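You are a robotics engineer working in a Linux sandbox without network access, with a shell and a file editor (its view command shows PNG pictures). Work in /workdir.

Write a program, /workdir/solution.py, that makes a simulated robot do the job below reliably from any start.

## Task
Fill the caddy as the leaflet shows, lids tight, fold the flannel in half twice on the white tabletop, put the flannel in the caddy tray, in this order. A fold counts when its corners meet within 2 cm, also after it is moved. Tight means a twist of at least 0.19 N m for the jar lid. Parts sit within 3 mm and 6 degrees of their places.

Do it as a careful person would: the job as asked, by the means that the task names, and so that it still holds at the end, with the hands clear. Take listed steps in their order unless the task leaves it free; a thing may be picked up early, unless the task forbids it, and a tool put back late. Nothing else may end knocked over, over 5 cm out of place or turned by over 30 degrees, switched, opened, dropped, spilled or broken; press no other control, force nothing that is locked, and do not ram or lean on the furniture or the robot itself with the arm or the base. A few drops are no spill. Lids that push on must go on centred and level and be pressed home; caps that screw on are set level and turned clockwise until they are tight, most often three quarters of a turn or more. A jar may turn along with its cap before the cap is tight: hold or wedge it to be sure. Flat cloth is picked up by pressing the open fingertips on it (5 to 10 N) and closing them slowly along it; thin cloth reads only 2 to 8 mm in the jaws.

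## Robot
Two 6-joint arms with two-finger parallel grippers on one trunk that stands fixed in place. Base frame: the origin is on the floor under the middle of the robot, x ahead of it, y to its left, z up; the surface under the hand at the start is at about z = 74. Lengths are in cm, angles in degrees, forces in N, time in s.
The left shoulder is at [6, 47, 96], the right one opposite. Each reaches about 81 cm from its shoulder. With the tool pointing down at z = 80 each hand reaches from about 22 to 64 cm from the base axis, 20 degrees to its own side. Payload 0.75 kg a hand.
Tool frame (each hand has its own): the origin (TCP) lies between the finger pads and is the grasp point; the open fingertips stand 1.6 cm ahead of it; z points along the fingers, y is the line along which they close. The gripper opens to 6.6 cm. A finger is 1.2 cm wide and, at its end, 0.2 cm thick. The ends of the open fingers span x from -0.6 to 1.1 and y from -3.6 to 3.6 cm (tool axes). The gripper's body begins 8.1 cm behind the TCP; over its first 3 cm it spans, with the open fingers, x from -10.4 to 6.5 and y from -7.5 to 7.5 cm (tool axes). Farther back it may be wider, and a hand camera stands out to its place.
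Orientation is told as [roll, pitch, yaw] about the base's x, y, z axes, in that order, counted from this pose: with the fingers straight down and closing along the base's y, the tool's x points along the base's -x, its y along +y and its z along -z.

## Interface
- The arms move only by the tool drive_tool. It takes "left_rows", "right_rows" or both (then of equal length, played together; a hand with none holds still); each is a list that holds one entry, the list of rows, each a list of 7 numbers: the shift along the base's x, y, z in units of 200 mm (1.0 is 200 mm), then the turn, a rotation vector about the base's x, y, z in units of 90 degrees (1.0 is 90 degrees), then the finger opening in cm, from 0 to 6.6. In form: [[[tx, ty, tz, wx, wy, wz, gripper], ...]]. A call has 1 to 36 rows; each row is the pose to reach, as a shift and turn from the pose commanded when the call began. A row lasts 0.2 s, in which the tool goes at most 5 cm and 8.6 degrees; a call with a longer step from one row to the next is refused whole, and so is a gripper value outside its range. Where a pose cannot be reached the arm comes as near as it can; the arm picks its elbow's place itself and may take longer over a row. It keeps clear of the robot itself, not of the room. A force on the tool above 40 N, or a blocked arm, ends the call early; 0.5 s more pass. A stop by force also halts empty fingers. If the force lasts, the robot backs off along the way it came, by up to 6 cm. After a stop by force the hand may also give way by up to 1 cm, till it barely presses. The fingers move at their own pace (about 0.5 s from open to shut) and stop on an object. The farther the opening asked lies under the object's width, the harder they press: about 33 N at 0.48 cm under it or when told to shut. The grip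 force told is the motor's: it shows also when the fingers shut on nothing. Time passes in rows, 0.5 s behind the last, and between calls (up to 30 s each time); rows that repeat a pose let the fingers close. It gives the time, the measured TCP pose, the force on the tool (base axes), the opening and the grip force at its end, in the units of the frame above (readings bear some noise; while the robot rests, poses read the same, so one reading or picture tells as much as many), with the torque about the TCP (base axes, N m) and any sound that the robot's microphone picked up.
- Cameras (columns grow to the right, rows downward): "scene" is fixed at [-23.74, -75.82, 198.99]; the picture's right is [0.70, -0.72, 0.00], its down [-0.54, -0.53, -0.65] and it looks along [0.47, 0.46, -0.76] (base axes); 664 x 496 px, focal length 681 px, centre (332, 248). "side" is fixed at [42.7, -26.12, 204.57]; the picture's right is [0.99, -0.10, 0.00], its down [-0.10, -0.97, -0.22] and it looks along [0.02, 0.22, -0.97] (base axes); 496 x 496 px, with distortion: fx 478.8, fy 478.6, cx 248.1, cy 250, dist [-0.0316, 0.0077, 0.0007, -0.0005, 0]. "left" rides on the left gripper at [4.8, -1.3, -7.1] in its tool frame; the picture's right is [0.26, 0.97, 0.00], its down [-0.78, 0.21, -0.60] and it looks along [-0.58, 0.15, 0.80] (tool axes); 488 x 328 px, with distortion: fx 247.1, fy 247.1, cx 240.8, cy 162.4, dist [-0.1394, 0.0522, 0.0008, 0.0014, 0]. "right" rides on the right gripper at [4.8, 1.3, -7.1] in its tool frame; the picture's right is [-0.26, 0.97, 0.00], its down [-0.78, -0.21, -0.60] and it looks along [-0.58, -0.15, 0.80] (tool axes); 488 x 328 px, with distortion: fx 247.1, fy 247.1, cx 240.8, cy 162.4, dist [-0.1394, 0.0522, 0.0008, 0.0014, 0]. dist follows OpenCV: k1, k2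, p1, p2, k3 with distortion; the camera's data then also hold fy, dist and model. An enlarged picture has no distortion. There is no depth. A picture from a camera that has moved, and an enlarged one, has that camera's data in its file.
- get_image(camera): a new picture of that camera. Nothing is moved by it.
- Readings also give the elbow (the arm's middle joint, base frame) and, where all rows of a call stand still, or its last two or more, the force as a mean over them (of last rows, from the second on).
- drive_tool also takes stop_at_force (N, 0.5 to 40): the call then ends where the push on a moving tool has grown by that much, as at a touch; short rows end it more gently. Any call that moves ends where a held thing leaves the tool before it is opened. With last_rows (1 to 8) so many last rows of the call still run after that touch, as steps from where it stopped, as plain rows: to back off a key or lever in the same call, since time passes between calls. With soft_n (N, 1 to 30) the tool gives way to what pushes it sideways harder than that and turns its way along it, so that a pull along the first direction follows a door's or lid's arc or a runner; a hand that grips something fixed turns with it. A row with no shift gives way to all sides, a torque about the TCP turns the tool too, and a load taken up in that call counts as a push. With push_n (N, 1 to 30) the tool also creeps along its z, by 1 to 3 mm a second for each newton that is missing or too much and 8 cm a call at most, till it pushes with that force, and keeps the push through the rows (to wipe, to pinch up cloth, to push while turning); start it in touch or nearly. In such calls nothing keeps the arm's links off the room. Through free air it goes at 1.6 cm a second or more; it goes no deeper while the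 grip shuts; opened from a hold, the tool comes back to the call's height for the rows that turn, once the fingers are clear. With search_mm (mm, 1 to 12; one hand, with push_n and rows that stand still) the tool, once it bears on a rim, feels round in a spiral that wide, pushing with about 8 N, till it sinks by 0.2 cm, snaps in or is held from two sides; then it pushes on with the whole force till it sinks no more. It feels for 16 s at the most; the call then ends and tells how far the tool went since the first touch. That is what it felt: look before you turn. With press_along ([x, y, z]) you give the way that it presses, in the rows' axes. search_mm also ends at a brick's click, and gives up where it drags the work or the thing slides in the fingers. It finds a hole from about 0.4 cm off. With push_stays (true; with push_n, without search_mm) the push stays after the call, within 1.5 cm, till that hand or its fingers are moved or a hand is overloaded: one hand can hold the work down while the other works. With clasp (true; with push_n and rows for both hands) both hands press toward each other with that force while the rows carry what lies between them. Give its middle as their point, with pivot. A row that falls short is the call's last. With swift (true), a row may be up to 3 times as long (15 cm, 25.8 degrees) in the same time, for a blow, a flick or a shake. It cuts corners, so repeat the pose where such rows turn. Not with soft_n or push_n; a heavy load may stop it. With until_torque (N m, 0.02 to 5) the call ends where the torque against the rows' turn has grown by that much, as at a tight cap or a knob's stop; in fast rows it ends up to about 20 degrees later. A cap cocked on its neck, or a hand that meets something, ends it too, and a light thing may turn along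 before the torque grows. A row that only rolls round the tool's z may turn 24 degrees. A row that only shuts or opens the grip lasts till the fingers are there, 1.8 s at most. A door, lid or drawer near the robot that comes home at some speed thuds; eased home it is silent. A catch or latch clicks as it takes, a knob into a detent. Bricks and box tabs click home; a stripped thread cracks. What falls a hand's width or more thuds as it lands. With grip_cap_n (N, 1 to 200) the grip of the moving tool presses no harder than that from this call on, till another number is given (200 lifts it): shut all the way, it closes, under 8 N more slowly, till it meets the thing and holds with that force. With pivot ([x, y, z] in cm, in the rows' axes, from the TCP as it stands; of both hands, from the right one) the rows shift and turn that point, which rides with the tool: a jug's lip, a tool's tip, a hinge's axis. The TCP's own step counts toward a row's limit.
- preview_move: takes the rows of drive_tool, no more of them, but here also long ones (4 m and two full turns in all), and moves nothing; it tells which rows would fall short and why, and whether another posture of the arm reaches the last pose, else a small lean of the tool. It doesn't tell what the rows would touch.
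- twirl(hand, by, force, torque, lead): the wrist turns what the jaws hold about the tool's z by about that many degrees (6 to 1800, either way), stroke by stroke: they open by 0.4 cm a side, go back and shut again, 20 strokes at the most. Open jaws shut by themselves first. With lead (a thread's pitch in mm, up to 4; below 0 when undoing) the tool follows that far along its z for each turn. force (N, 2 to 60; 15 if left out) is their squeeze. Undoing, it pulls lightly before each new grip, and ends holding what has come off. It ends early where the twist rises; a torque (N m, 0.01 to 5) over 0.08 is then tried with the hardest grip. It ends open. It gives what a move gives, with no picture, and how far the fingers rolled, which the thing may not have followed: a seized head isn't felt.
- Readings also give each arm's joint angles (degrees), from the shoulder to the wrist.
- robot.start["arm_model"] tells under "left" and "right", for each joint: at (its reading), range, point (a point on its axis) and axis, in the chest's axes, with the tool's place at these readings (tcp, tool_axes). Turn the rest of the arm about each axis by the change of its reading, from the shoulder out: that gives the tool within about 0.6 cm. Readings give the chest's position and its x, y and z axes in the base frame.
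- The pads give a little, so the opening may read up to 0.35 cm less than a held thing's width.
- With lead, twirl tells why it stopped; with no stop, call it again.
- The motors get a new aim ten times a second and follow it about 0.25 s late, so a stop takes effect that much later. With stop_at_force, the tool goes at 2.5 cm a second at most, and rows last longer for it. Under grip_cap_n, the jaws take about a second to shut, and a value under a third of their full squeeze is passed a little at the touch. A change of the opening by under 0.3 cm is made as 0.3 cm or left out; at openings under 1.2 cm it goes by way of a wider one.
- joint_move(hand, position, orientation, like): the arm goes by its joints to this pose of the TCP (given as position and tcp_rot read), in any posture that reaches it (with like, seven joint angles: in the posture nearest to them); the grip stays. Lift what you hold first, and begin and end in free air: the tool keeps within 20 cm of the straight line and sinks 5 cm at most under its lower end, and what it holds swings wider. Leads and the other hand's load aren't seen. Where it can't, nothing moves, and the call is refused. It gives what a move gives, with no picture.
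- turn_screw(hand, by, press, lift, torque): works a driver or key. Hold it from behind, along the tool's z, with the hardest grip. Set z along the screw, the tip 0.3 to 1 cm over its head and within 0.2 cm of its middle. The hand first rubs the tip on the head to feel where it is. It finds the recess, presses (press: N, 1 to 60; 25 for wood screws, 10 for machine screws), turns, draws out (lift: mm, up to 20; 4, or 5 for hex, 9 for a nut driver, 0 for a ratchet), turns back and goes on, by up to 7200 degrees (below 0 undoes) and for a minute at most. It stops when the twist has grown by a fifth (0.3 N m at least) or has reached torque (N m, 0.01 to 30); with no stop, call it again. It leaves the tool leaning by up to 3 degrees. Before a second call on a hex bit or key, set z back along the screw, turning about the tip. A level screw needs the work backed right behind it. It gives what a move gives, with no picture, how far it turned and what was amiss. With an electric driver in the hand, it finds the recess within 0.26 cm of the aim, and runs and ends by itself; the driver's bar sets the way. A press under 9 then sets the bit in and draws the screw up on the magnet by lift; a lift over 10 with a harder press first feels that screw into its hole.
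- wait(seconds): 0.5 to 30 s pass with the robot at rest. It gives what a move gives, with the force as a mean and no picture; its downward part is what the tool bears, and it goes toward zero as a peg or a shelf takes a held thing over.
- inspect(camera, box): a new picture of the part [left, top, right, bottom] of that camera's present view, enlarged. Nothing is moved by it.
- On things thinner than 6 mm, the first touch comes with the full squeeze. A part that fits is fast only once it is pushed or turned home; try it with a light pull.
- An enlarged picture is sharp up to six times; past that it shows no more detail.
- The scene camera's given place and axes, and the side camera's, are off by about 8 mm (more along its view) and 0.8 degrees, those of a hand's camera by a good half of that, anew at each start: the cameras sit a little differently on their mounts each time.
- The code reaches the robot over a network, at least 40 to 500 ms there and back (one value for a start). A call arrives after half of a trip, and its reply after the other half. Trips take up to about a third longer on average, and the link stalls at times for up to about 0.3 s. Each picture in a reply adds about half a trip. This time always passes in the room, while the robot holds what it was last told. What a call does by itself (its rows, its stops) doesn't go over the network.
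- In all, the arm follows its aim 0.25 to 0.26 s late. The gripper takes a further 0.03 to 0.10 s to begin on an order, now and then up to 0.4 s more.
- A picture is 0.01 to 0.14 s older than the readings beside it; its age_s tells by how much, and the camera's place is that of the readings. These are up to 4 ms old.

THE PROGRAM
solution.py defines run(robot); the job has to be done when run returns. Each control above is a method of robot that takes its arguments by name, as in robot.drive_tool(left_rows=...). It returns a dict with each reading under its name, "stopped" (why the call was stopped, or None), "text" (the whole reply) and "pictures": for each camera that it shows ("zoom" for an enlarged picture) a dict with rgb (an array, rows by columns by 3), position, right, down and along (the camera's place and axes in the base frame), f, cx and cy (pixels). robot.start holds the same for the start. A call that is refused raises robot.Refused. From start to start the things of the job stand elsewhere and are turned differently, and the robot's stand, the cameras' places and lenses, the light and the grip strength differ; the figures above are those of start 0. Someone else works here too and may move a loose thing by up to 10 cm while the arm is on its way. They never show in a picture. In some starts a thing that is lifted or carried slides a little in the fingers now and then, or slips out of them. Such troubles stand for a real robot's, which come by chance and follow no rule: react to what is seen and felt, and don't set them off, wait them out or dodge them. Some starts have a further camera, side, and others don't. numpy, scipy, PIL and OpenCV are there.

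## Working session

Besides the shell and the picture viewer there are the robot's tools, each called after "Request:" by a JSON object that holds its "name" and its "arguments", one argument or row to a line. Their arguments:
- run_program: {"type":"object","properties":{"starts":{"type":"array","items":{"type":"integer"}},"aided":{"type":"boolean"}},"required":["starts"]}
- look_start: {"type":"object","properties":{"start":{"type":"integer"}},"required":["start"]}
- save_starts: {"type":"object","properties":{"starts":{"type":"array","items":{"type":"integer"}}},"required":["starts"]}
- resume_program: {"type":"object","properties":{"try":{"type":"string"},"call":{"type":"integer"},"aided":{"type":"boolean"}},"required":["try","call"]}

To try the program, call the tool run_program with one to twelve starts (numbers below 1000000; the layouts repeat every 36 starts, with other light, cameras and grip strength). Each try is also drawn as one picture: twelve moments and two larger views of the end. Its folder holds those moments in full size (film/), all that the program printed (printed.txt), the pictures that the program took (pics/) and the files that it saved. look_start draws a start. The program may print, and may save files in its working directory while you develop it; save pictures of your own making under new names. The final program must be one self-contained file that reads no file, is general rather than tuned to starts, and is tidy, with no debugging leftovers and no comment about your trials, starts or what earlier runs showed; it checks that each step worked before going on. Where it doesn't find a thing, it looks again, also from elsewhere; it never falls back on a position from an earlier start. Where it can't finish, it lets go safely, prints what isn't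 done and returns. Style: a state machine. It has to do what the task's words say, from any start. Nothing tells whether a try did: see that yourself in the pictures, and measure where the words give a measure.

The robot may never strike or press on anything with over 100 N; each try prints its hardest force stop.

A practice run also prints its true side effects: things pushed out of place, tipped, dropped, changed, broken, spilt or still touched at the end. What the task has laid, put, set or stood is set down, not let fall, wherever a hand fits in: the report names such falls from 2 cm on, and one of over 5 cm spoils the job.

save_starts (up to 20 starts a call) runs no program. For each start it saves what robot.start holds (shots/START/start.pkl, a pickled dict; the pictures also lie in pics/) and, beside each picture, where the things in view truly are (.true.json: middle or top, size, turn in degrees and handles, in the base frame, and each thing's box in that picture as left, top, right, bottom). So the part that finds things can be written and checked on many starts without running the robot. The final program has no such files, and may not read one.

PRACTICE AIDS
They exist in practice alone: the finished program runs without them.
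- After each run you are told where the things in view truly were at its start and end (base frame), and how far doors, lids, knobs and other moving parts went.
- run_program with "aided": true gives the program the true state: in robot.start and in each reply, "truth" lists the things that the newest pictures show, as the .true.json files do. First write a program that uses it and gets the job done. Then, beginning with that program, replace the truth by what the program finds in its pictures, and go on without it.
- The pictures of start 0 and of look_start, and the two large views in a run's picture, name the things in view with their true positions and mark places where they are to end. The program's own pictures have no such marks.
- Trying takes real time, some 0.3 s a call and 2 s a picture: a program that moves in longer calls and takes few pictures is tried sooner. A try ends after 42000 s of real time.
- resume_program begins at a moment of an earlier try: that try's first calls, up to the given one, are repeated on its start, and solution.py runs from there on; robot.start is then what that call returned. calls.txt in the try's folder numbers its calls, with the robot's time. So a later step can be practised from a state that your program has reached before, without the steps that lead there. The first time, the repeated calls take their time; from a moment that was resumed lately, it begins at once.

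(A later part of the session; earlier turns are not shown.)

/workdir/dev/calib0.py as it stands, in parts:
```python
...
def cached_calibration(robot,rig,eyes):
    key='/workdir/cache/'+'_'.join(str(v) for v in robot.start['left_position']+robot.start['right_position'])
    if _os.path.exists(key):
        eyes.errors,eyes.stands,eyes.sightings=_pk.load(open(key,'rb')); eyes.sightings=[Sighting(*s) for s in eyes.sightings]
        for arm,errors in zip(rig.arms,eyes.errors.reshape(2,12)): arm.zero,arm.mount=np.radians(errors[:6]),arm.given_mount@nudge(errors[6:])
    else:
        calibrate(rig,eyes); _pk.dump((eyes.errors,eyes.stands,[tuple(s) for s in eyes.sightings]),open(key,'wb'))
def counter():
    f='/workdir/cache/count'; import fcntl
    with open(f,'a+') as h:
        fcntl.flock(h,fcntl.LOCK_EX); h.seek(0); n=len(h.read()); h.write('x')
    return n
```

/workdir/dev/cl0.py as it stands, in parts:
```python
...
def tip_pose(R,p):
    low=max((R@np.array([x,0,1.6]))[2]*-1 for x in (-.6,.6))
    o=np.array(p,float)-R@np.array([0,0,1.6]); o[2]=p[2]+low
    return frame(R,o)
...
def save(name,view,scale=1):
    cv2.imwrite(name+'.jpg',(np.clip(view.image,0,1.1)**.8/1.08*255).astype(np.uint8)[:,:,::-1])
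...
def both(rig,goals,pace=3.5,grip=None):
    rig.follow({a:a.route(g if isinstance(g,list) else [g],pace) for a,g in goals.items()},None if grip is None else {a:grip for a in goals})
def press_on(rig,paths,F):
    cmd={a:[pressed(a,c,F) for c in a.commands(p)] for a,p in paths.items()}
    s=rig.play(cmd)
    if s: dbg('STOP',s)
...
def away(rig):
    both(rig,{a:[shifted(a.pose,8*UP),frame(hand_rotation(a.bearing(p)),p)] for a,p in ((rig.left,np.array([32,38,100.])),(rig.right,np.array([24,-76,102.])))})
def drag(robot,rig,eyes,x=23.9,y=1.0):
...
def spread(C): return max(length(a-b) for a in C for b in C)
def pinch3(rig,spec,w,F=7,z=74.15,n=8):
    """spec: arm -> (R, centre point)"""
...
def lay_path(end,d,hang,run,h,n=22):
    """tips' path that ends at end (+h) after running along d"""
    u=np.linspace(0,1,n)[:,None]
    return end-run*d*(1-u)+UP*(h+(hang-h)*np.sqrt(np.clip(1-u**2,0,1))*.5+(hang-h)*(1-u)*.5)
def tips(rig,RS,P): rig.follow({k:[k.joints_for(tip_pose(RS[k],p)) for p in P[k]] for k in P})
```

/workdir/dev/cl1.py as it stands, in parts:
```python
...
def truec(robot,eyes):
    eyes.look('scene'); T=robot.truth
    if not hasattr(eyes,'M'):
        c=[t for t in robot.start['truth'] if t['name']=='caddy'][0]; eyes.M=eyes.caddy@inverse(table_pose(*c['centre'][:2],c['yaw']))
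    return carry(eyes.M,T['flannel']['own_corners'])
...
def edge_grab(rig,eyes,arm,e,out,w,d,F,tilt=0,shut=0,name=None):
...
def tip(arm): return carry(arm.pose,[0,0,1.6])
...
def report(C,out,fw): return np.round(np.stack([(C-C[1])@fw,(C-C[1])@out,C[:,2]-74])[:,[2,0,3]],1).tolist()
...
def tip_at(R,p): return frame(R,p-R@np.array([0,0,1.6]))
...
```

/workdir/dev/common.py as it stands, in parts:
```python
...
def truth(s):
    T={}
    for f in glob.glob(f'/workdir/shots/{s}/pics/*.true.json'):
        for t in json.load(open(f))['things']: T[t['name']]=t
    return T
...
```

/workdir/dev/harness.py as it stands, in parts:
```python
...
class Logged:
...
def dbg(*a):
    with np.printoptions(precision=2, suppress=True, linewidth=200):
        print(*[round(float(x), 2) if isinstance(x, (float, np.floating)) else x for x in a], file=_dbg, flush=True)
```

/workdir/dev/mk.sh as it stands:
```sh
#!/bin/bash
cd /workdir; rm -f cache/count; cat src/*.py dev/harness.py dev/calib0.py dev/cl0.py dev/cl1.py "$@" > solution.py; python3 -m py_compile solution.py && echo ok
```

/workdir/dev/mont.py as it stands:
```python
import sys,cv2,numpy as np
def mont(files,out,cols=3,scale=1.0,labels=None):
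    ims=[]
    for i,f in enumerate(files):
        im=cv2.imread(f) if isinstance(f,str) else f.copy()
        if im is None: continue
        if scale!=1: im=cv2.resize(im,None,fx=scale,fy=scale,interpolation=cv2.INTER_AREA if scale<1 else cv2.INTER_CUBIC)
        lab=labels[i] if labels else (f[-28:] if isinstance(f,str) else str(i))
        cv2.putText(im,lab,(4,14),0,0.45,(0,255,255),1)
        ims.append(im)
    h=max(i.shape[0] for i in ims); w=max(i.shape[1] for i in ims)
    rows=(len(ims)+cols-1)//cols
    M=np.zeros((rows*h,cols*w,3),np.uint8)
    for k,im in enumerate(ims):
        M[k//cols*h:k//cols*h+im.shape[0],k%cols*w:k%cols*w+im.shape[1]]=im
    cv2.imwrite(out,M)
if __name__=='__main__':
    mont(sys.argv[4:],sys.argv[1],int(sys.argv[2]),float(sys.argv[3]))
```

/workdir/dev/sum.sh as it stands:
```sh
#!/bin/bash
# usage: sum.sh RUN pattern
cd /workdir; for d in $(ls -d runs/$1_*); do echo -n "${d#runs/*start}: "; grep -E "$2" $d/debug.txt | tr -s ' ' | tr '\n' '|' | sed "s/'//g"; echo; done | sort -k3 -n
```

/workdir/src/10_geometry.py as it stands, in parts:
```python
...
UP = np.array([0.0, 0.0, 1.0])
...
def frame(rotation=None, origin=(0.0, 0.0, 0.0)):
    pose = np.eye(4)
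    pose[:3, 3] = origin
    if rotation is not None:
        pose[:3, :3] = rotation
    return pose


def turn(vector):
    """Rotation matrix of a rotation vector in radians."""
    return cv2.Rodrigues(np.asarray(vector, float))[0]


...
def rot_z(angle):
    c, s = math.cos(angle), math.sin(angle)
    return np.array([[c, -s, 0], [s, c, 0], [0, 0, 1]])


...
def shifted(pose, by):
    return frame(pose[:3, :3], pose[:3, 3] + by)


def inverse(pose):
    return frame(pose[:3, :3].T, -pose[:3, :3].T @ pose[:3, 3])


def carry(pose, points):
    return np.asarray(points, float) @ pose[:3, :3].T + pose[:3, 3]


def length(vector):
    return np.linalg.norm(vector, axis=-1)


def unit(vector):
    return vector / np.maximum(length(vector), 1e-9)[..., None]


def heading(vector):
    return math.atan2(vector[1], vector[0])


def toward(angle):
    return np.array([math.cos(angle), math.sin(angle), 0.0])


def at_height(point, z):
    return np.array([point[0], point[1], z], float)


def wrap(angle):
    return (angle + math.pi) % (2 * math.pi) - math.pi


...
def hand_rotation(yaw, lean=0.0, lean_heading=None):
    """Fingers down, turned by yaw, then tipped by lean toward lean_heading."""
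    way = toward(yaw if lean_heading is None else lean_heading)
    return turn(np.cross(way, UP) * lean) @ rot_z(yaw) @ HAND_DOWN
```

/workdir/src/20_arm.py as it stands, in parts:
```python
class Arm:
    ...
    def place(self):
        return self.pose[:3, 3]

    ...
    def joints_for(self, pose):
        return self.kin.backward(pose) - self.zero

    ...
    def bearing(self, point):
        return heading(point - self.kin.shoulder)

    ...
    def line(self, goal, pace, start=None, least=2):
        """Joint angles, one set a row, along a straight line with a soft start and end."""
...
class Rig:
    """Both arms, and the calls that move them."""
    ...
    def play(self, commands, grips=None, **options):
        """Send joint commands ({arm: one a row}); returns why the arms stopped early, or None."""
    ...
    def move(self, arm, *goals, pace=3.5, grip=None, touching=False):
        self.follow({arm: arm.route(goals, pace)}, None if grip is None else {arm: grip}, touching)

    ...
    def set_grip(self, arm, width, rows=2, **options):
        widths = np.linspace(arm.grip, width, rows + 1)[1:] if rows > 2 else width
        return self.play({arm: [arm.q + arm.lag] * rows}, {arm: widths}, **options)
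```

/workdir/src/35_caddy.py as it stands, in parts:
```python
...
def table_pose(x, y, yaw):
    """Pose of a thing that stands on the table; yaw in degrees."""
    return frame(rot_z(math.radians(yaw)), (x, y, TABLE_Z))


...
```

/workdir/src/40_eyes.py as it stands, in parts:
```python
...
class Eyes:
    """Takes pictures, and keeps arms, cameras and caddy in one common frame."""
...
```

Request:
{"name": "run_program", "arguments": {
  "starts": [33,69,105,141,177,213],
  "aided": true
}}

```text
start 33: the program ran to its end; ended at 117 s after 63 calls; force stops 1, the hardest at 40 N; side effects: none; picture: runs/023_start33/film.png
truly, at the start (base frame, cm): caddy middle [46.9, -31.0, 75.5], turned 70.0 degrees; soaking jar middle [32.6, 28.0, 76.8], turned -9.0 degrees; ring sieve middle [32.9, 40.0, 76.3], turned 20.0 degrees; silver wash bottle middle [48.6, 54.4, 78.5], turned 135.0 degrees; eye loupe middle [44.2, 34.2, 76.2], turned -122.0 degrees; ring brush middle [26.3, 32.2, 78.5], turned -59.0 degrees; jar lid middle [54.0, 41.6, 74.7], turned 42.0 degrees; bottle cap middle [50.0, 23.3, 75.0], turned -127.0 degrees; flannel middle [47.0, 6.3, 74.2], its own corners [[30.8, 19.1, 74.1], [33.7, -9.3, 74.3], [63.2, -6.6, 74.1], [60.5, 21.9, 74.1]], 97% lying open; white tabletop top [56.2, 7.5, 74.0], turned -90.0 degrees; caddy tray top [42.6, -29.5, 74.8], turned 70.0 degrees
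truly, at the end (base frame, cm): caddy middle [46.9, -31.0, 75.5], turned 70.0 degrees; soaking jar middle [32.6, 28.0, 76.8], turned -9.0 degrees; ring sieve middle [32.9, 40.0, 76.3], turned 20.0 degrees; silver wash bottle middle [48.6, 54.4, 78.5], turned 135.0 degrees; eye loupe middle [44.2, 34.2, 76.2], turned -122.0 degrees; ring brush middle [26.3, 32.2, 78.5], turned -59.0 degrees; jar lid middle [54.0, 41.6, 74.7], turned 42.0 degrees; bottle cap middle [50.0, 23.3, 75.0], turned -127.0 degrees; flannel middle [41.0, 2.8, 74.4], its own corners [[55.9, -1.8, 74.1], [26.8, -4.3, 74.2], [28.9, -6.6, 74.7], [54.8, -4.6, 74.2]], 52% lying open; white tabletop top [56.2, 7.5, 74.0], turned -90.0 degrees; caddy tray top [42.6, -29.5, 74.8], turned 70.0 degrees; leaflet middle [77.1, -4.9, 87.3], turned -91.0 degrees; supply carton middle [80.5, 47.0, 79.0], turned -87.0 degrees

start 69: the program ran to its end; ended at 117 s after 62 calls; force stops 0; side effects: none; picture: runs/023_start69/film.png
truly, at the start (base frame, cm): caddy middle [46.9, -31.1, 75.5], turned 70.0 degrees; soaking jar middle [32.6, 27.9, 76.8], turned -9.0 degrees; ring sieve middle [32.9, 40.0, 76.3], turned 20.0 degrees; silver wash bottle middle [48.6, 54.3, 78.5], turned 135.0 degrees; eye loupe middle [44.2, 34.2, 76.2], turned -122.0 degrees; ring brush middle [26.3, 32.2, 78.5], turned -59.0 degrees; jar lid middle [54.0, 41.6, 74.7], turned 42.0 degrees; bottle cap middle [50.0, 23.3, 75.0], turned -127.0 degrees; flannel middle [47.0, 6.3, 74.2], its own corners [[30.8, 19.1, 74.1], [33.6, -9.3, 74.3], [63.2, -6.6, 74.1], [60.5, 21.9, 74.1]], 97% lying open; white tabletop top [56.2, 7.5, 74.0], turned -90.0 degrees; caddy tray top [42.6, -29.5, 74.8], turned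 70.0 degrees
truly, at the end (base frame, cm): caddy middle [46.9, -31.1, 75.5], turned 70.0 degrees; soaking jar middle [32.6, 27.9, 76.8], turned -9.0 degrees; ring sieve middle [32.9, 40.0, 76.3], turned 20.0 degrees; silver wash bottle middle [48.6, 54.3, 78.5], turned 135.0 degrees; eye loupe middle [44.2, 34.2, 76.2], turned -122.0 degrees; ring brush middle [26.3, 32.2, 78.5], turned -59.0 degrees; jar lid middle [54.0, 41.6, 74.7], turned 42.0 degrees; bottle cap middle [50.0, 23.3, 75.0], turned -127.0 degrees; flannel middle [41.1, 1.5, 74.4], its own corners [[52.4, -7.5, 74.1], [25.9, -3.2, 74.1], [28.0, -6.0, 74.1], [53.4, -7.3, 74.4]], 50% lying open; white tabletop top [56.2, 7.5, 74.0], turned -90.0 degrees; caddy tray top [42.6, -29.5, 74.8], turned 70.0 degrees; leaflet middle [77.1, -5.0, 87.3], turned -91.0 degrees; supply carton middle [80.5, 47.0, 79.0], turned -87.0 degrees

start 105: the program ran to its end; ended at 124 s after 62 calls; force stops 0; side effects: none; picture: runs/023_start105/film.png
truly, at the start (base frame, cm): caddy middle [46.9, -31.1, 75.5], turned 70.0 degrees; soaking jar middle [32.6, 27.9, 76.8], turned -9.0 degrees; ring sieve middle [32.9, 40.0, 76.3], turned 20.0 degrees; silver wash bottle middle [48.6, 54.3, 78.5], turned 135.0 degrees; eye loupe middle [44.2, 34.2, 76.2], turned -122.0 degrees; ring brush middle [26.3, 32.2, 78.5], turned -59.0 degrees; jar lid middle [54.0, 41.6, 74.7], turned 42.0 degrees; bottle cap middle [50.0, 23.3, 75.0], turned -127.0 degrees; flannel middle [47.0, 6.3, 74.2], its own corners [[30.8, 19.1, 74.1], [33.6, -9.3, 74.3], [63.2, -6.6, 74.1], [60.5, 21.9, 74.1]], 97% lying open; white tabletop top [56.2, 7.5, 74.0], turned -90.0 degrees; caddy tray top [42.6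, -29.5, 74.8], turned 70.0 degrees
truly, at the end (base frame, cm): caddy middle [46.9, -31.1, 75.5], turned 70.0 degrees; soaking jar middle [32.6, 27.9, 76.8], turned -9.0 degrees; ring sieve middle [32.9, 40.0, 76.3], turned 20.0 degrees; silver wash bottle middle [48.6, 54.3, 78.5], turned 135.0 degrees; eye loupe middle [44.2, 34.2, 76.2], turned -122.0 degrees; ring brush middle [26.3, 32.2, 78.5], turned -59.0 degrees; jar lid middle [54.0, 41.6, 74.7], turned 42.0 degrees; bottle cap middle [50.0, 23.3, 75.0], turned -127.0 degrees; flannel middle [39.1, 3.8, 74.5], its own corners [[54.2, -0.6, 74.1], [25.8, -1.9, 74.1], [26.7, -4.5, 74.2], [52.3, -2.6, 74.1]], 47% lying open; white tabletop top [56.2, 7.5, 74.0], turned -90.0 degrees; caddy tray top [42.6, -29.5, 74.8], turned 70.0 degrees; leaflet middle [77.1, -5.0, 87.3], turned -91.0 degrees; supply carton middle [80.5, 47.0, 79.0], turned -87.0 degrees

start 141: the program ran to its end; ended at 126 s after 62 calls; force stops 1, the hardest at 44 N; side effects: none; picture: runs/023_start141/film.png
truly, at the start (base frame, cm): caddy middle [46.9, -31.1, 75.5], turned 70.0 degrees; soaking jar middle [32.6, 27.9, 76.8], turned -9.0 degrees; ring sieve middle [32.9, 40.0, 76.3], turned 20.0 degrees; silver wash bottle middle [48.6, 54.3, 78.5], turned 135.0 degrees; eye loupe middle [44.2, 34.2, 76.2], turned -122.0 degrees; ring brush middle [26.3, 32.2, 78.5], turned -59.0 degrees; jar lid middle [54.0, 41.6, 74.7], turned 42.0 degrees; bottle cap middle [50.0, 23.3, 75.0], turned -127.0 degrees; flannel middle [47.0, 6.3, 74.2], its own corners [[30.8, 19.1, 74.1], [33.6, -9.3, 74.3], [63.2, -6.6, 74.1], [60.5, 21.9, 74.1]], 97% lying open; white tabletop top [56.2, 7.5, 74.0],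 turned -90.0 degrees; caddy tray top [42.6, -29.5, 74.8], turned 70.0 degrees
truly, at the end (base frame, cm): caddy middle [46.9, -31.1, 75.5], turned 70.0 degrees; soaking jar middle [32.6, 27.9, 76.8], turned -9.0 degrees; ring sieve middle [32.9, 40.0, 76.3], turned 20.0 degrees; silver wash bottle middle [48.6, 54.3, 78.5], turned 135.0 degrees; eye loupe middle [44.2, 34.2, 76.2], turned -122.0 degrees; ring brush middle [26.3, 32.2, 78.5], turned -59.0 degrees; jar lid middle [54.0, 41.6, 74.7], turned 42.0 degrees; bottle cap middle [50.0, 23.3, 75.0], turned -127.0 degrees; flannel middle [41.5, 3.6, 74.4], its own corners [[54.4, -3.9, 74.1], [27.6, -2.7, 74.1], [27.5, -4.2, 74.1], [54.5, -5.3, 74.1]], 50% lying open; white tabletop top [56.2, 7.5, 74.0], turned -90.0 degrees; caddy tray top [42.6, -29.5, 74.8], turned 70.0 degrees; leaflet middle [77.1, -5.0, 87.3], turned -91.0 degrees; supply carton middle [80.5, 47.0, 79.0], turned -87.0 degrees

start 177: the program ran to its end; ended at 116 s after 62 calls; force stops 2, the hardest at 42 N; side effects: none; picture: runs/023_start177/film.png
truly, at the start (base frame, cm): caddy middle [46.9, -31.1, 75.5], turned 70.0 degrees; soaking jar middle [32.6, 27.9, 76.8], turned -9.0 degrees; ring sieve middle [32.9, 40.0, 76.3], turned 20.0 degrees; silver wash bottle middle [48.6, 54.3, 78.5], turned 135.0 degrees; eye loupe middle [44.2, 34.2, 76.2], turned -122.0 degrees; ring brush middle [26.3, 32.2, 78.5], turned -59.0 degrees; jar lid middle [54.0, 41.6, 74.7], turned 42.0 degrees; bottle cap middle [50.0, 23.3, 75.0], turned -127.0 degrees; flannel middle [47.0, 6.3, 74.2], its own corners [[30.8, 19.1, 74.1], [33.6, -9.3, 74.3], [63.2, -6.6, 74.1], [60.5, 21.9, 74.1]], 97% lying open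; white tabletop top [56.2, 7.5, 74.0], turned -90.0 degrees; caddy tray top [42.6, -29.5, 74.8], turned 70.0 degrees
truly, at the end (base frame, cm): caddy middle [46.9, -31.1, 75.5], turned 70.0 degrees; soaking jar middle [32.6, 27.9, 76.8], turned -9.0 degrees; ring sieve middle [32.9, 40.0, 76.3], turned 20.0 degrees; silver wash bottle middle [48.6, 54.3, 78.5], turned 135.0 degrees; eye loupe middle [44.2, 34.2, 76.2], turned -122.0 degrees; ring brush middle [26.3, 32.2, 78.5], turned -59.0 degrees; jar lid middle [54.0, 41.6, 74.7], turned 42.0 degrees; bottle cap middle [50.0, 23.3, 75.0], turned -127.0 degrees; flannel middle [41.0, 3.4, 74.3], its own corners [[55.1, -5.3, 74.1], [25.6, -2.0, 74.1], [26.1, -2.2, 74.2], [55.0, -0.7, 75.7]], 50% lying open; white tabletop top [56.2, 7.5, 74.0], turned -90.0 degrees; caddy tray top [42.6, -29.5, 74.8], turned 70.0 degrees; leaflet middle [77.1, -5.0, 87.3], turned -91.0 degrees; supply carton middle [80.5, 47.0, 79.0], turned -87.0 degrees

start 213: the program ran to its end; ended at 125 s after 62 calls; force stops 1, the hardest at 43 N; side effects: none; picture: runs/023_start213/film.png
truly, at the start (base frame, cm): caddy middle [46.9, -31.0, 75.5], turned 70.0 degrees; soaking jar middle [32.6, 28.0, 76.8], turned -9.0 degrees; ring sieve middle [32.9, 40.0, 76.3], turned 20.0 degrees; silver wash bottle middle [48.6, 54.4, 78.5], turned 135.0 degrees; eye loupe middle [44.2, 34.2, 76.2], turned -122.0 degrees; ring brush middle [26.3, 32.2, 78.5], turned -59.0 degrees; jar lid middle [54.0, 41.6, 74.7], turned 42.0 degrees; bottle cap middle [50.0, 23.3, 75.0], turned -127.0 degrees; flannel middle [47.0, 6.3, 74.2], its own corners [[30.8, 19.1, 74.1], [33.7, -9.3, 74.3], [63.2, -6.6,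 74.1], [60.5, 21.9, 74.1]], 97% lying open; white tabletop top [56.2, 7.5, 74.0], turned -90.0 degrees; caddy tray top [42.6, -29.5, 74.8], turned 70.0 degrees
truly, at the end (base frame, cm): caddy middle [46.9, -31.0, 75.5], turned 70.0 degrees; soaking jar middle [32.6, 28.0, 76.8], turned -9.0 degrees; ring sieve middle [32.9, 40.0, 76.3], turned 20.0 degrees; silver wash bottle middle [48.6, 54.4, 78.5], turned 135.0 degrees; eye loupe middle [44.2, 34.2, 76.2], turned -122.0 degrees; ring brush middle [26.3, 32.2, 78.5], turned -59.0 degrees; jar lid middle [54.0, 41.6, 74.7], turned 42.0 degrees; bottle cap middle [50.0, 23.3, 75.0], turned -127.0 degrees; flannel middle [41.2, 3.9, 74.3], its own corners [[54.8, -3.9, 74.1], [26.5, -2.3, 74.1], [26.5, -3.1, 74.2], [54.8, -4.7, 74.3]], 50% lying open; white tabletop top [56.2, 7.5, 74.0], turned -90.0 degrees; caddy tray top [42.6, -29.5, 74.8], turned 70.0 degrees; leaflet middle [77.1, -4.9, 87.3], turned -91.0 degrees; supply carton middle [80.5, 47.0, 79.0], turned -87.0 degrees
```

```bash
cd /workdir && dev/sum.sh 023 'VAR|GAP|TRY|AFTER|STOP' | sed 's/|TRY/\nTRY/g' | cut -c1-190; python3 dev/mont.py view/a.png 7 0.55 $(for s in 33 69 105 141 177 213; do for k in s t0_0 t0_1 t1_0 t1_1 t2_0 t2_1; do echo runs/023_start${s}/$k.jpg; done; done)
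```

```text
141: VAR 0|GAP1 [-0.21 -1.7 ] [-0.31 -1.4 ]
TRY 0 {lean: 28} [0.13, -4.0, -0.11] 0.97 -> 0.0 [0.1 0.1]|AFTER [0.31 1.7 0. ] [0.1 0.1]|STOP stopped in row 6 (right hand): the force on the tool passed its limit at 44 N (the readings are
TRY 1 {lean: 44} [0.34, -3.92, -0.18] 0.00 -> 0.0 [0.1 0.1]|AFTER [0.21 1.4 0. ] [0.1 0.1]
TRY 2 {lean: 44, F: 14, push: True} [-0.09, -0.33, -0.09] 0.33 -> 0.33 [6.7 5.8]|AFTER [-0.09 1.4 0. ] [0.1 0.1]|
213: VAR 1|GAP1 [0.1 0.1] [ 0.09 -0.9 ]
TRY 0 {lean: 36} [0.78, -3.11, -0.14] 0.17 -> 0.17 [0.1 6.9]|AFTER [-0.29 0.8 -0.1 ] [0.1 0.2]|STOP stopped in row 7 (right hand): the force on the tool passed its limit at 43 N (the reading
TRY 1 {lean: 28, F: 14} [-0.0, -4.28, -0.25] 0.00 -> 0.0 [0.1 0.2]|AFTER [-0.09 0.9 -0.1 ] [0.1 0.2]
TRY 2 {lean: 28} [0.73, -1.12, -0.17] 0.34 -> 0.29 [5.2 5.1]|AFTER [ 0.01 0.8 -0.2 ] [0.1 0.3]|
33: VAR 2|GAP1 [-0.31 -1. ] [-0.31 -1.2 ]
TRY 0 {lean: 44} [1.03, -2.77, -0.12] 0.21 -> 0.21 [0.1 5.7]|AFTER [1.61 1.79 0. ] [0.1 0.1]
TRY 1 {lean: 36, F: 14, push: True} [-0.14, -0.68, -0.21] 0.32 -> 0.28 [0.2 7.6]|AFTER [-0.89 1.21 -0.1 ] [0.1 0.2]
TRY 2 {lean: 36} [1.31, -1.42, -0.13] 0.20 -> 0.2 [0.1 5.6]|AFTER [ 1.12 2.79 -0.1 ] [0.1 0.2]|
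105: VAR 3|GAP1 [-0.52 -2.6 ] [-0.61 -1.2 ]
TRY 0 {lean: 28, F: 14} [0.9, -2.63, -0.14] 0.00 -> 0.0 [0.1 0.1]|AFTER [0.52 2.6 0. ] [0.1 0.1]
TRY 1 {lean: 44, F: 14, push: True} [-0.11, -0.51, -0.22] 0.34 -> 0.34 [6.1 6.4]|AFTER [ 1.01 1.59 -0.1 ] [0.1 0.2]
TRY 2 {lean: 44} [1.37, -1.28, -0.11] 0.28 -> 0.25 [0.1 4.7]|AFTER [1.92 1.99 0. ] [0.1 0.1]|
177: VAR 4|GAP1 [-1.01 -1.39] [-1.09 0.91]
TRY 0 {lean: 36, F: 14, push: True} [-0.29, -0.14, -0.16] 0.23 -> 0.23 [0.1 6.6]|AFTER [ 1.19 -0.81 -0.2 ] [0.1 0.3]|STOP stopped in row 6 (right hand): the force on the tool passed its limi
TRY 1 {lean: 28} [-0.45, -3.93, -0.28] 0.00 -> 0.0 [0.1 0.2]|AFTER [-0.5 0.2 -0.1] [0.1 0.2]|STOP stopped in row 5 (right hand): the force on the tool passed its limit at 42 N (the readings 
TRY 2 {lean: 28, F: 14} [-0.48, -4.29, -0.18] 0.00 -> 0.0 [0.1 1.7]|AFTER [ 0.06 -4.6 -1.6 ] [0.1 1.7]|
69: VAR 5|GAP1 [-0.11 -0.7 ] [-0.2 -0.6]
TRY 0 {lean: 44, F: 14, push: True} [-0.25, -0.17, -0.2] 0.23 -> 0.23 [0.1 6. ]|AFTER [ 0.59 -0.8 -0.2 ] [0.1 0.3]
TRY 1 {lean: 36} [0.17, -0.47, -0.23] 0.34 -> 0.34 [6.2 7.2]|AFTER [-2.18 2.42 0. ] [0.1 0.1]
TRY 2 {lean: 36, F: 14, push: True} [-0.09, -0.44, -0.17] 0.25 -> 0.25 [3.7 6.4]|AFTER [-1. -0.19 -0.3 ] [0.1 0.4]|
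```

View /workdir/view/a.png

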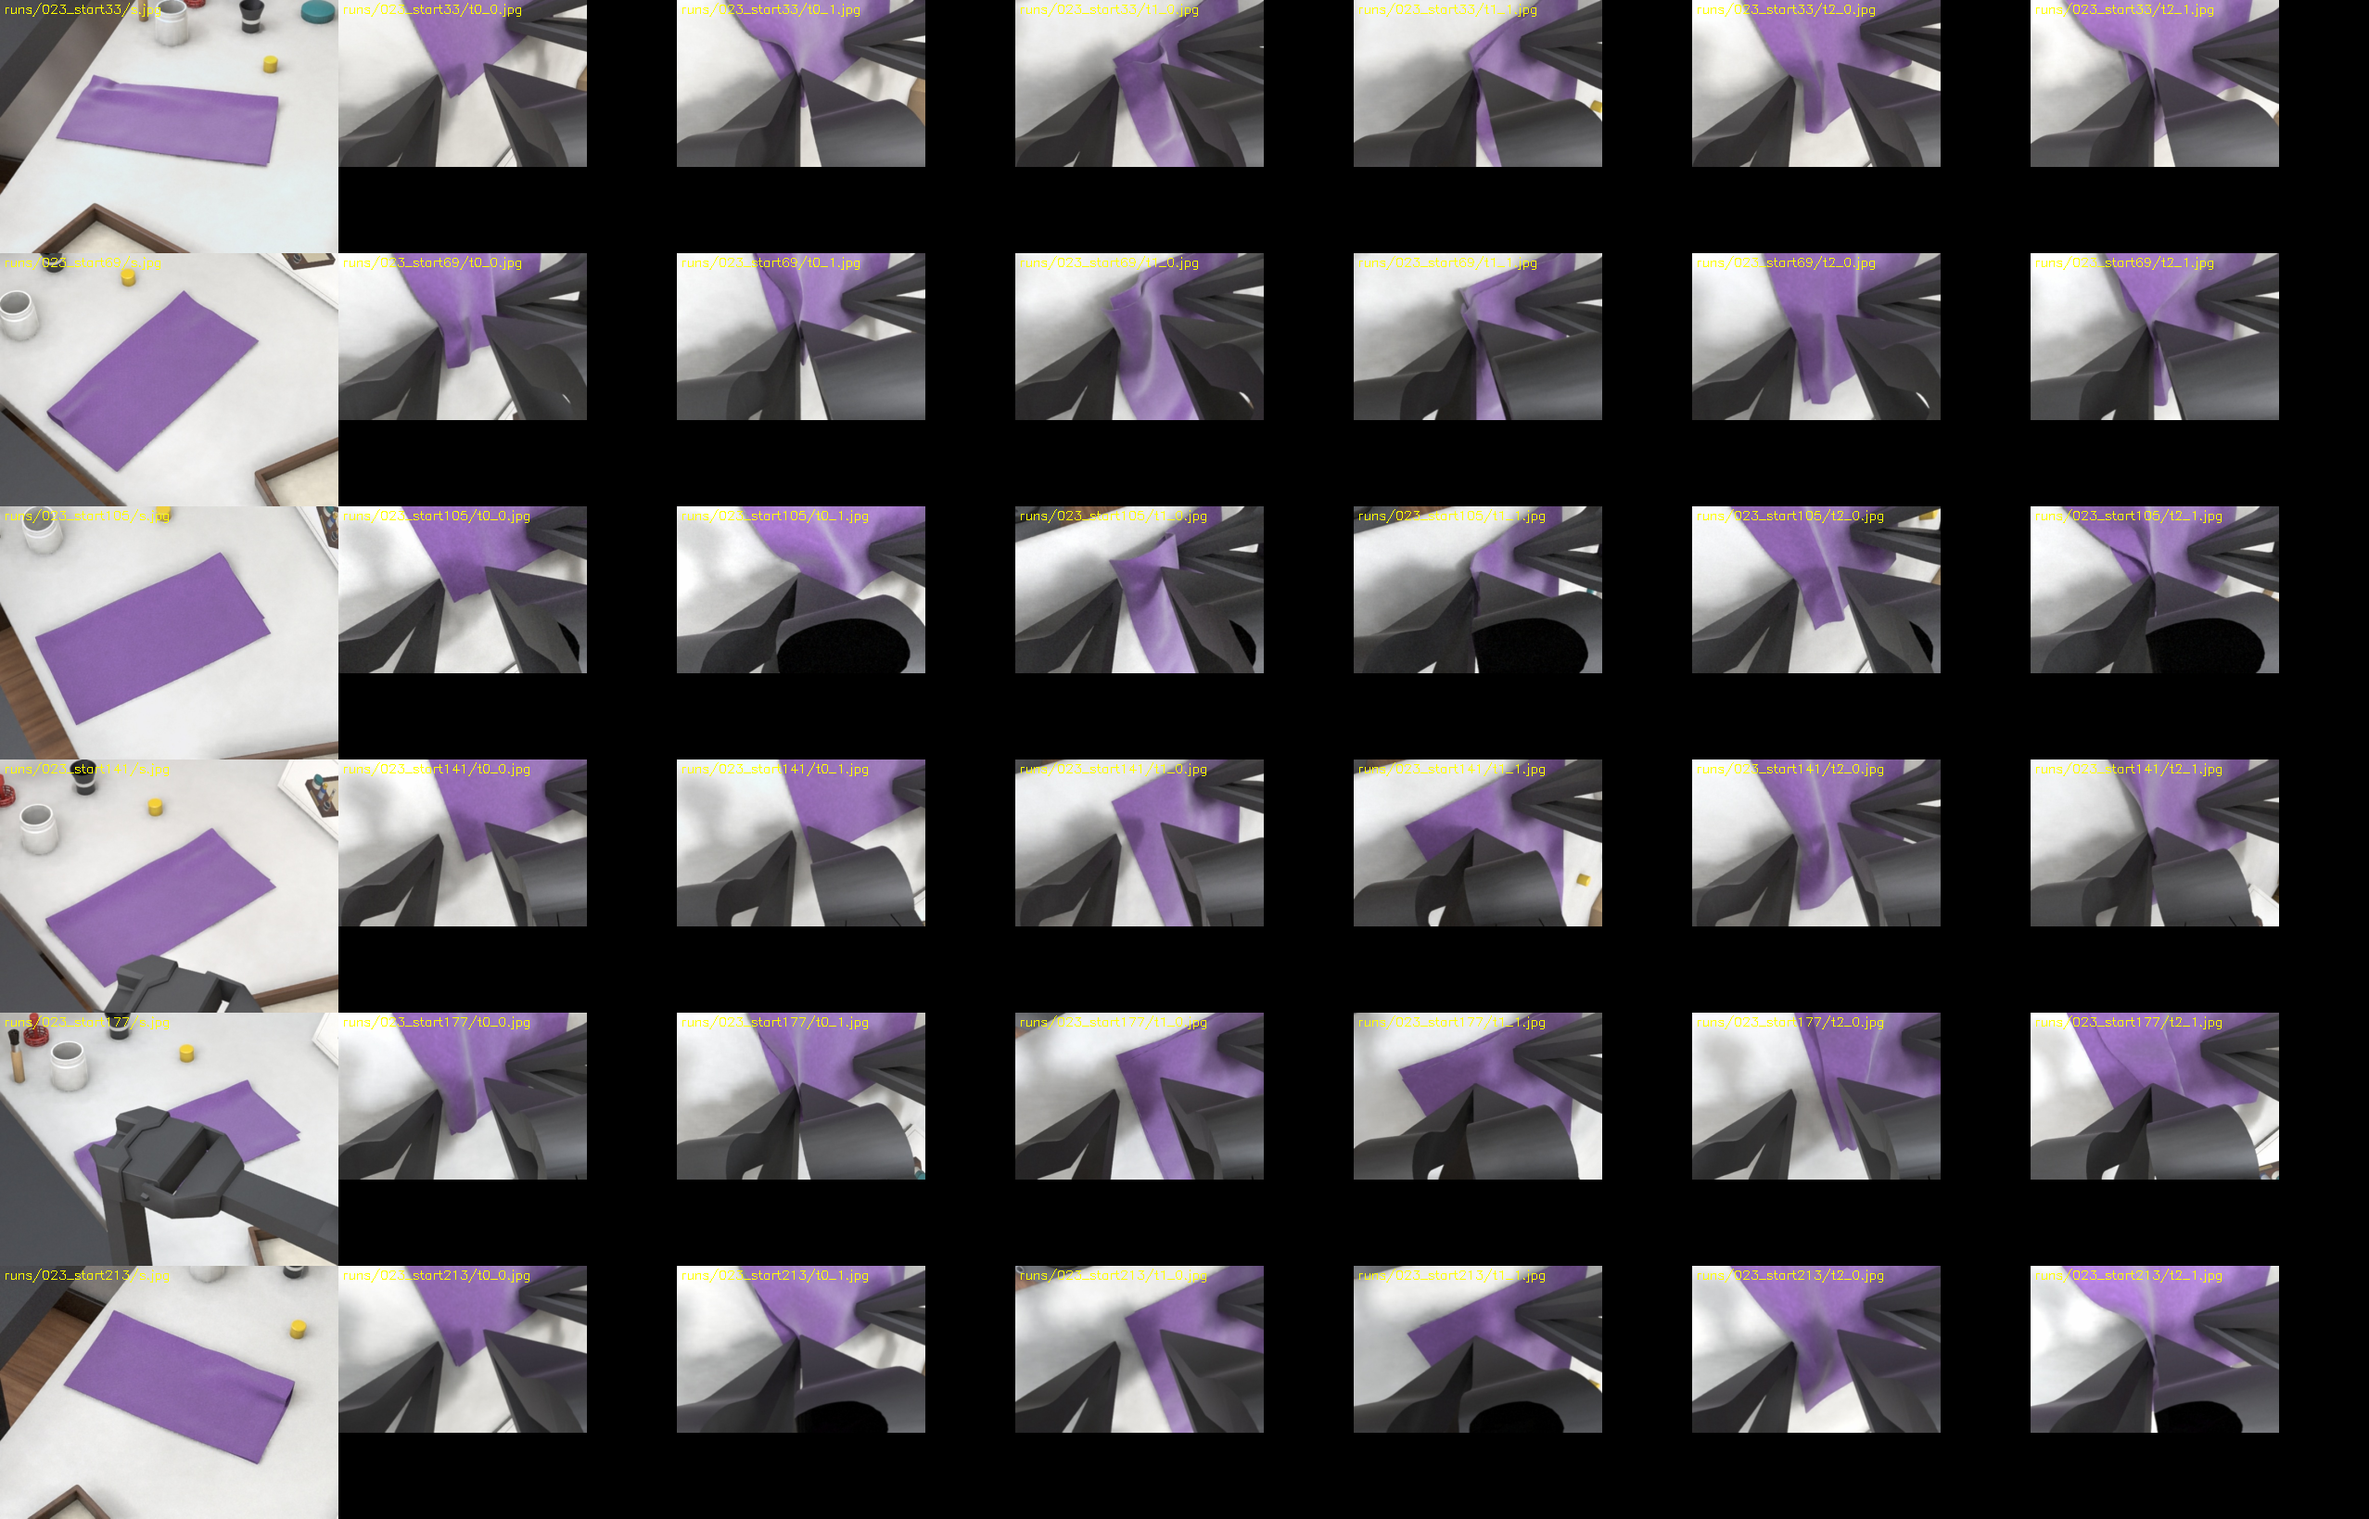

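```bash
cd /workdir
cat >> dev/cl1.py <<'E'
def hang_fold(rig,e,RS,w,F,end,d,z=74.15,h=.7,RS2=None,look=None):
    L,Rr=rig.left,rig.right; half=length(e[L]-e[Rr])/2
    both(rig,{k:[tip_pose(RS[k],e[k]+10*UP)] for k in e})
    a=pinch3(rig,{k:(RS[k],e[k]) for k in e},w,F,z)
    if look: look('a')
    both(rig,{k:tip_pose(RS[k],a[k]+16*UP) for k in e},1.5); RS=RS2 or RS
    if look: look('b')
    P={k:lay_path(at_height(end+s*half*Y,z),d,14,15,h) for k,s in ((L,1),(Rr,-1))}
    both(rig,{k:tip_pose(RS[k],P[k][0]+UP) for k in e},1.5); tips(rig,RS,P)
    rig.play({k:[k.q+k.lag]*4 for k in a},{k:[1,2,3,4] for k in a})
    both(rig,{k:shifted(k.pose,4*UP+d) for k in a},1.5)
def rotate_strip(rig,m0,h0,m1,h1,half=7):
    L,Rr=rig.left,rig.right
    def poses(u,up=0):
        m=at_height(m0+(m1-m0)*u,74.1+up); h=h0+(h1-h0)*u; ax=toward(h); r={}
        for k,s in ((L,1),(Rr,-1)):
            p=m+s*half*ax; t=math.radians(16)*unit(toward(k.bearing(p))-.6*s*ax)
            r[k]=tip_at(hand_rotation(h+(0 if s>0 else -math.pi),length(t),heading(t)),p)
        return r
    both(rig,{k:[poses(0,10)[k],poses(0,1.5)[k]] for k in rig.arms},grip=.6)
    press_on(rig,{k:k.line(poses(0)[k],.8) for k in rig.arms},4)
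    press_on(rig,{k:[k.joints_for(poses(u)[k]) for u in np.linspace(0,1,20)] for k in rig.arms},4)
    both(rig,{k:[poses(1,3)[k],poses(1,10)[k]] for k in rig.arms},2)
def carry2(robot,rig,eyes,kind,w=5.2,tilt=8,back=0,F=7):
    A=rig.right; C=truec(robot,eyes); O=carry(eyes.M,robot.truth['flannel']['corners']); m=at_height(O.mean(0),74); u=unit(at_height(O[length(O-C.mean(0)).argmin()]-m,0))
    d=u if kind=='diag' else rot_z(math.pi/4)@u
    e=C.mean(0)-(0 if kind=='diag' else 2.0)*(rot_z(-math.pi/4)@u); e=e+d*(max(C@d)-e@d)
    log=edge_grab(rig,eyes,A,e,d,w,w-.7,F,tilt,name='c'); a=tip(A); p0=A.pose
    rig.move(A,shifted(p0,6*UP-u),shifted(p0,22*UP-7*u),pace=1.5); D=truec(robot,eyes); hang=D[:,2]-tip(A)[2]; save('c2',eyes.look('scene',tip(A)-7*UP,13))
    T=robot.truth['caddy']; cad=eyes.M@table_pose(*T['centre'][:2],T['yaw']); tray=carry(cad,[0,4.6,.95]); v=unit(cad[:3,1]-cad[:3,0])
    rot=rot_z(wrap(heading(v)-heading(u))); off=rot@at_height(a-m,0); end=tray+off+1.0*UP
    R=rot@p0[:3,:3]; P=lay_path(end,v,13,18,0); R2=turn(np.cross(-rot@d,UP)*math.radians(back))@R
    rig.move(A,frame(R,at_height(P[0],A.place[2])),pace=2.5); rig.move(A,tip_pose(R2,P[0]),pace=1.5); tips(rig,{A:R2},{A:P}); save('c3',eyes.look('scene',tray,14))
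    rig.set_grip(A,3.0,4); rig.move(A,shifted(A.pose,5*UP+v),pace=1.5); rig.move(A,shifted(A.pose,10*UP),frame(hand_rotation(1.2),(30,10,100)))
    G=truec(robot,eyes); save('c4',eyes.look('scene',tray,14)); T=robot.truth['caddy']; cad=eyes.M@table_pose(*T['centre'][:2],T['yaw'])
    dbg('CARRY',*log,'hang',hang,'corners',(carry(inverse(cad),G)-[0,4.6,.95]).round(1).tolist(),'SPREAD',spread(G))
E
cat > dev/exp17.py <<'E'
VAR=[(dict(sr=sr,w=w,F=F),c) for (sr,(w,F)),c in zip(__import__('itertools').product((2.0,3.2),((4.2,7),(4.2,4),(5,5))),[dict(kind='diag'),dict(kind='side'),dict(kind='diag',back=22)]*2)]
def run(robot):
    robot=Logged(robot); n=counter(); V,CV=VAR[n%6]
    rig=Rig(robot); eyes=Eyes(rig); cached_calibration(robot,rig,eyes); dbg('VAR',n,V,CV); L,Rr=rig.left,rig.right
    C=drag(robot,rig,eyes,27); lean=math.radians(14); along=unit(at_height(C[3]+C[0]-C[2]-C[1],0))
    both(rig,{k:shifted(k.pose,6*UP) for k in rig.arms})
    hang_fold(rig,{L:(C[3]+C[0])/2-3.3*along,Rr:(C[2]+C[1])/2+3.3*along},{L:hand_rotation(heading(-along),lean),Rr:hand_rotation(heading(along),lean)},4.2,7,np.array([32,3,0]),-X,RS2={L:hand_rotation(-math.pi/2,lean),Rr:hand_rotation(math.pi/2,lean)})
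    both(rig,{k:shifted(k.pose,6*UP) for k in rig.arms})
    C=truec(robot,eyes); dbg('GAP1',(C[3]-C[0])[:2],(C[2]-C[1])[:2]); along=unit(at_height(C[3]+C[0]-C[2]-C[1],0))
    rotate_strip(rig,C.mean(0)-7*np.cross(along,UP),heading(along),np.array([40,3,74]),0); away(rig)
    C=truec(robot,eyes); dbg('GAP1r',(C[3]-C[0])[:2],(C[2]-C[1])[:2]); save('s0',eyes.look('scene',np.array([40,3,74]),18))
    fw=unit(at_height(C[3]+C[0]-C[2]-C[1],0)); lf=np.cross(UP,fw); lean=math.radians(22)
    def look(t):
        D=truec(robot,eyes); dbg('MID',t,(D-C)@fw if t=='a' else D[:,2]-74); save('s'+t,eyes.look('scene',np.array([40,3,80]),16))
    hang_fold(rig,{L:C.mean(0)+11.5*lf,Rr:C.mean(0)+V['sr']*lf},{L:hand_rotation(heading(lf),lean,heading(-lf)),Rr:hand_rotation(heading(-lf),lean,heading(lf))},V['w'],V['F'],np.array([43,2,0]),X,74.25,.9,look=look)
    away(rig); C=truec(robot,eyes); save('s1',eyes.look('scene',np.array([37,2,74]),12)); dbg('FOLD2',report(C,Y,X),'SPREAD',spread(C))
    carry2(robot,rig,eyes,**CV)
E
dev/mk.sh dev/exp17.py
```

```text
ok
```

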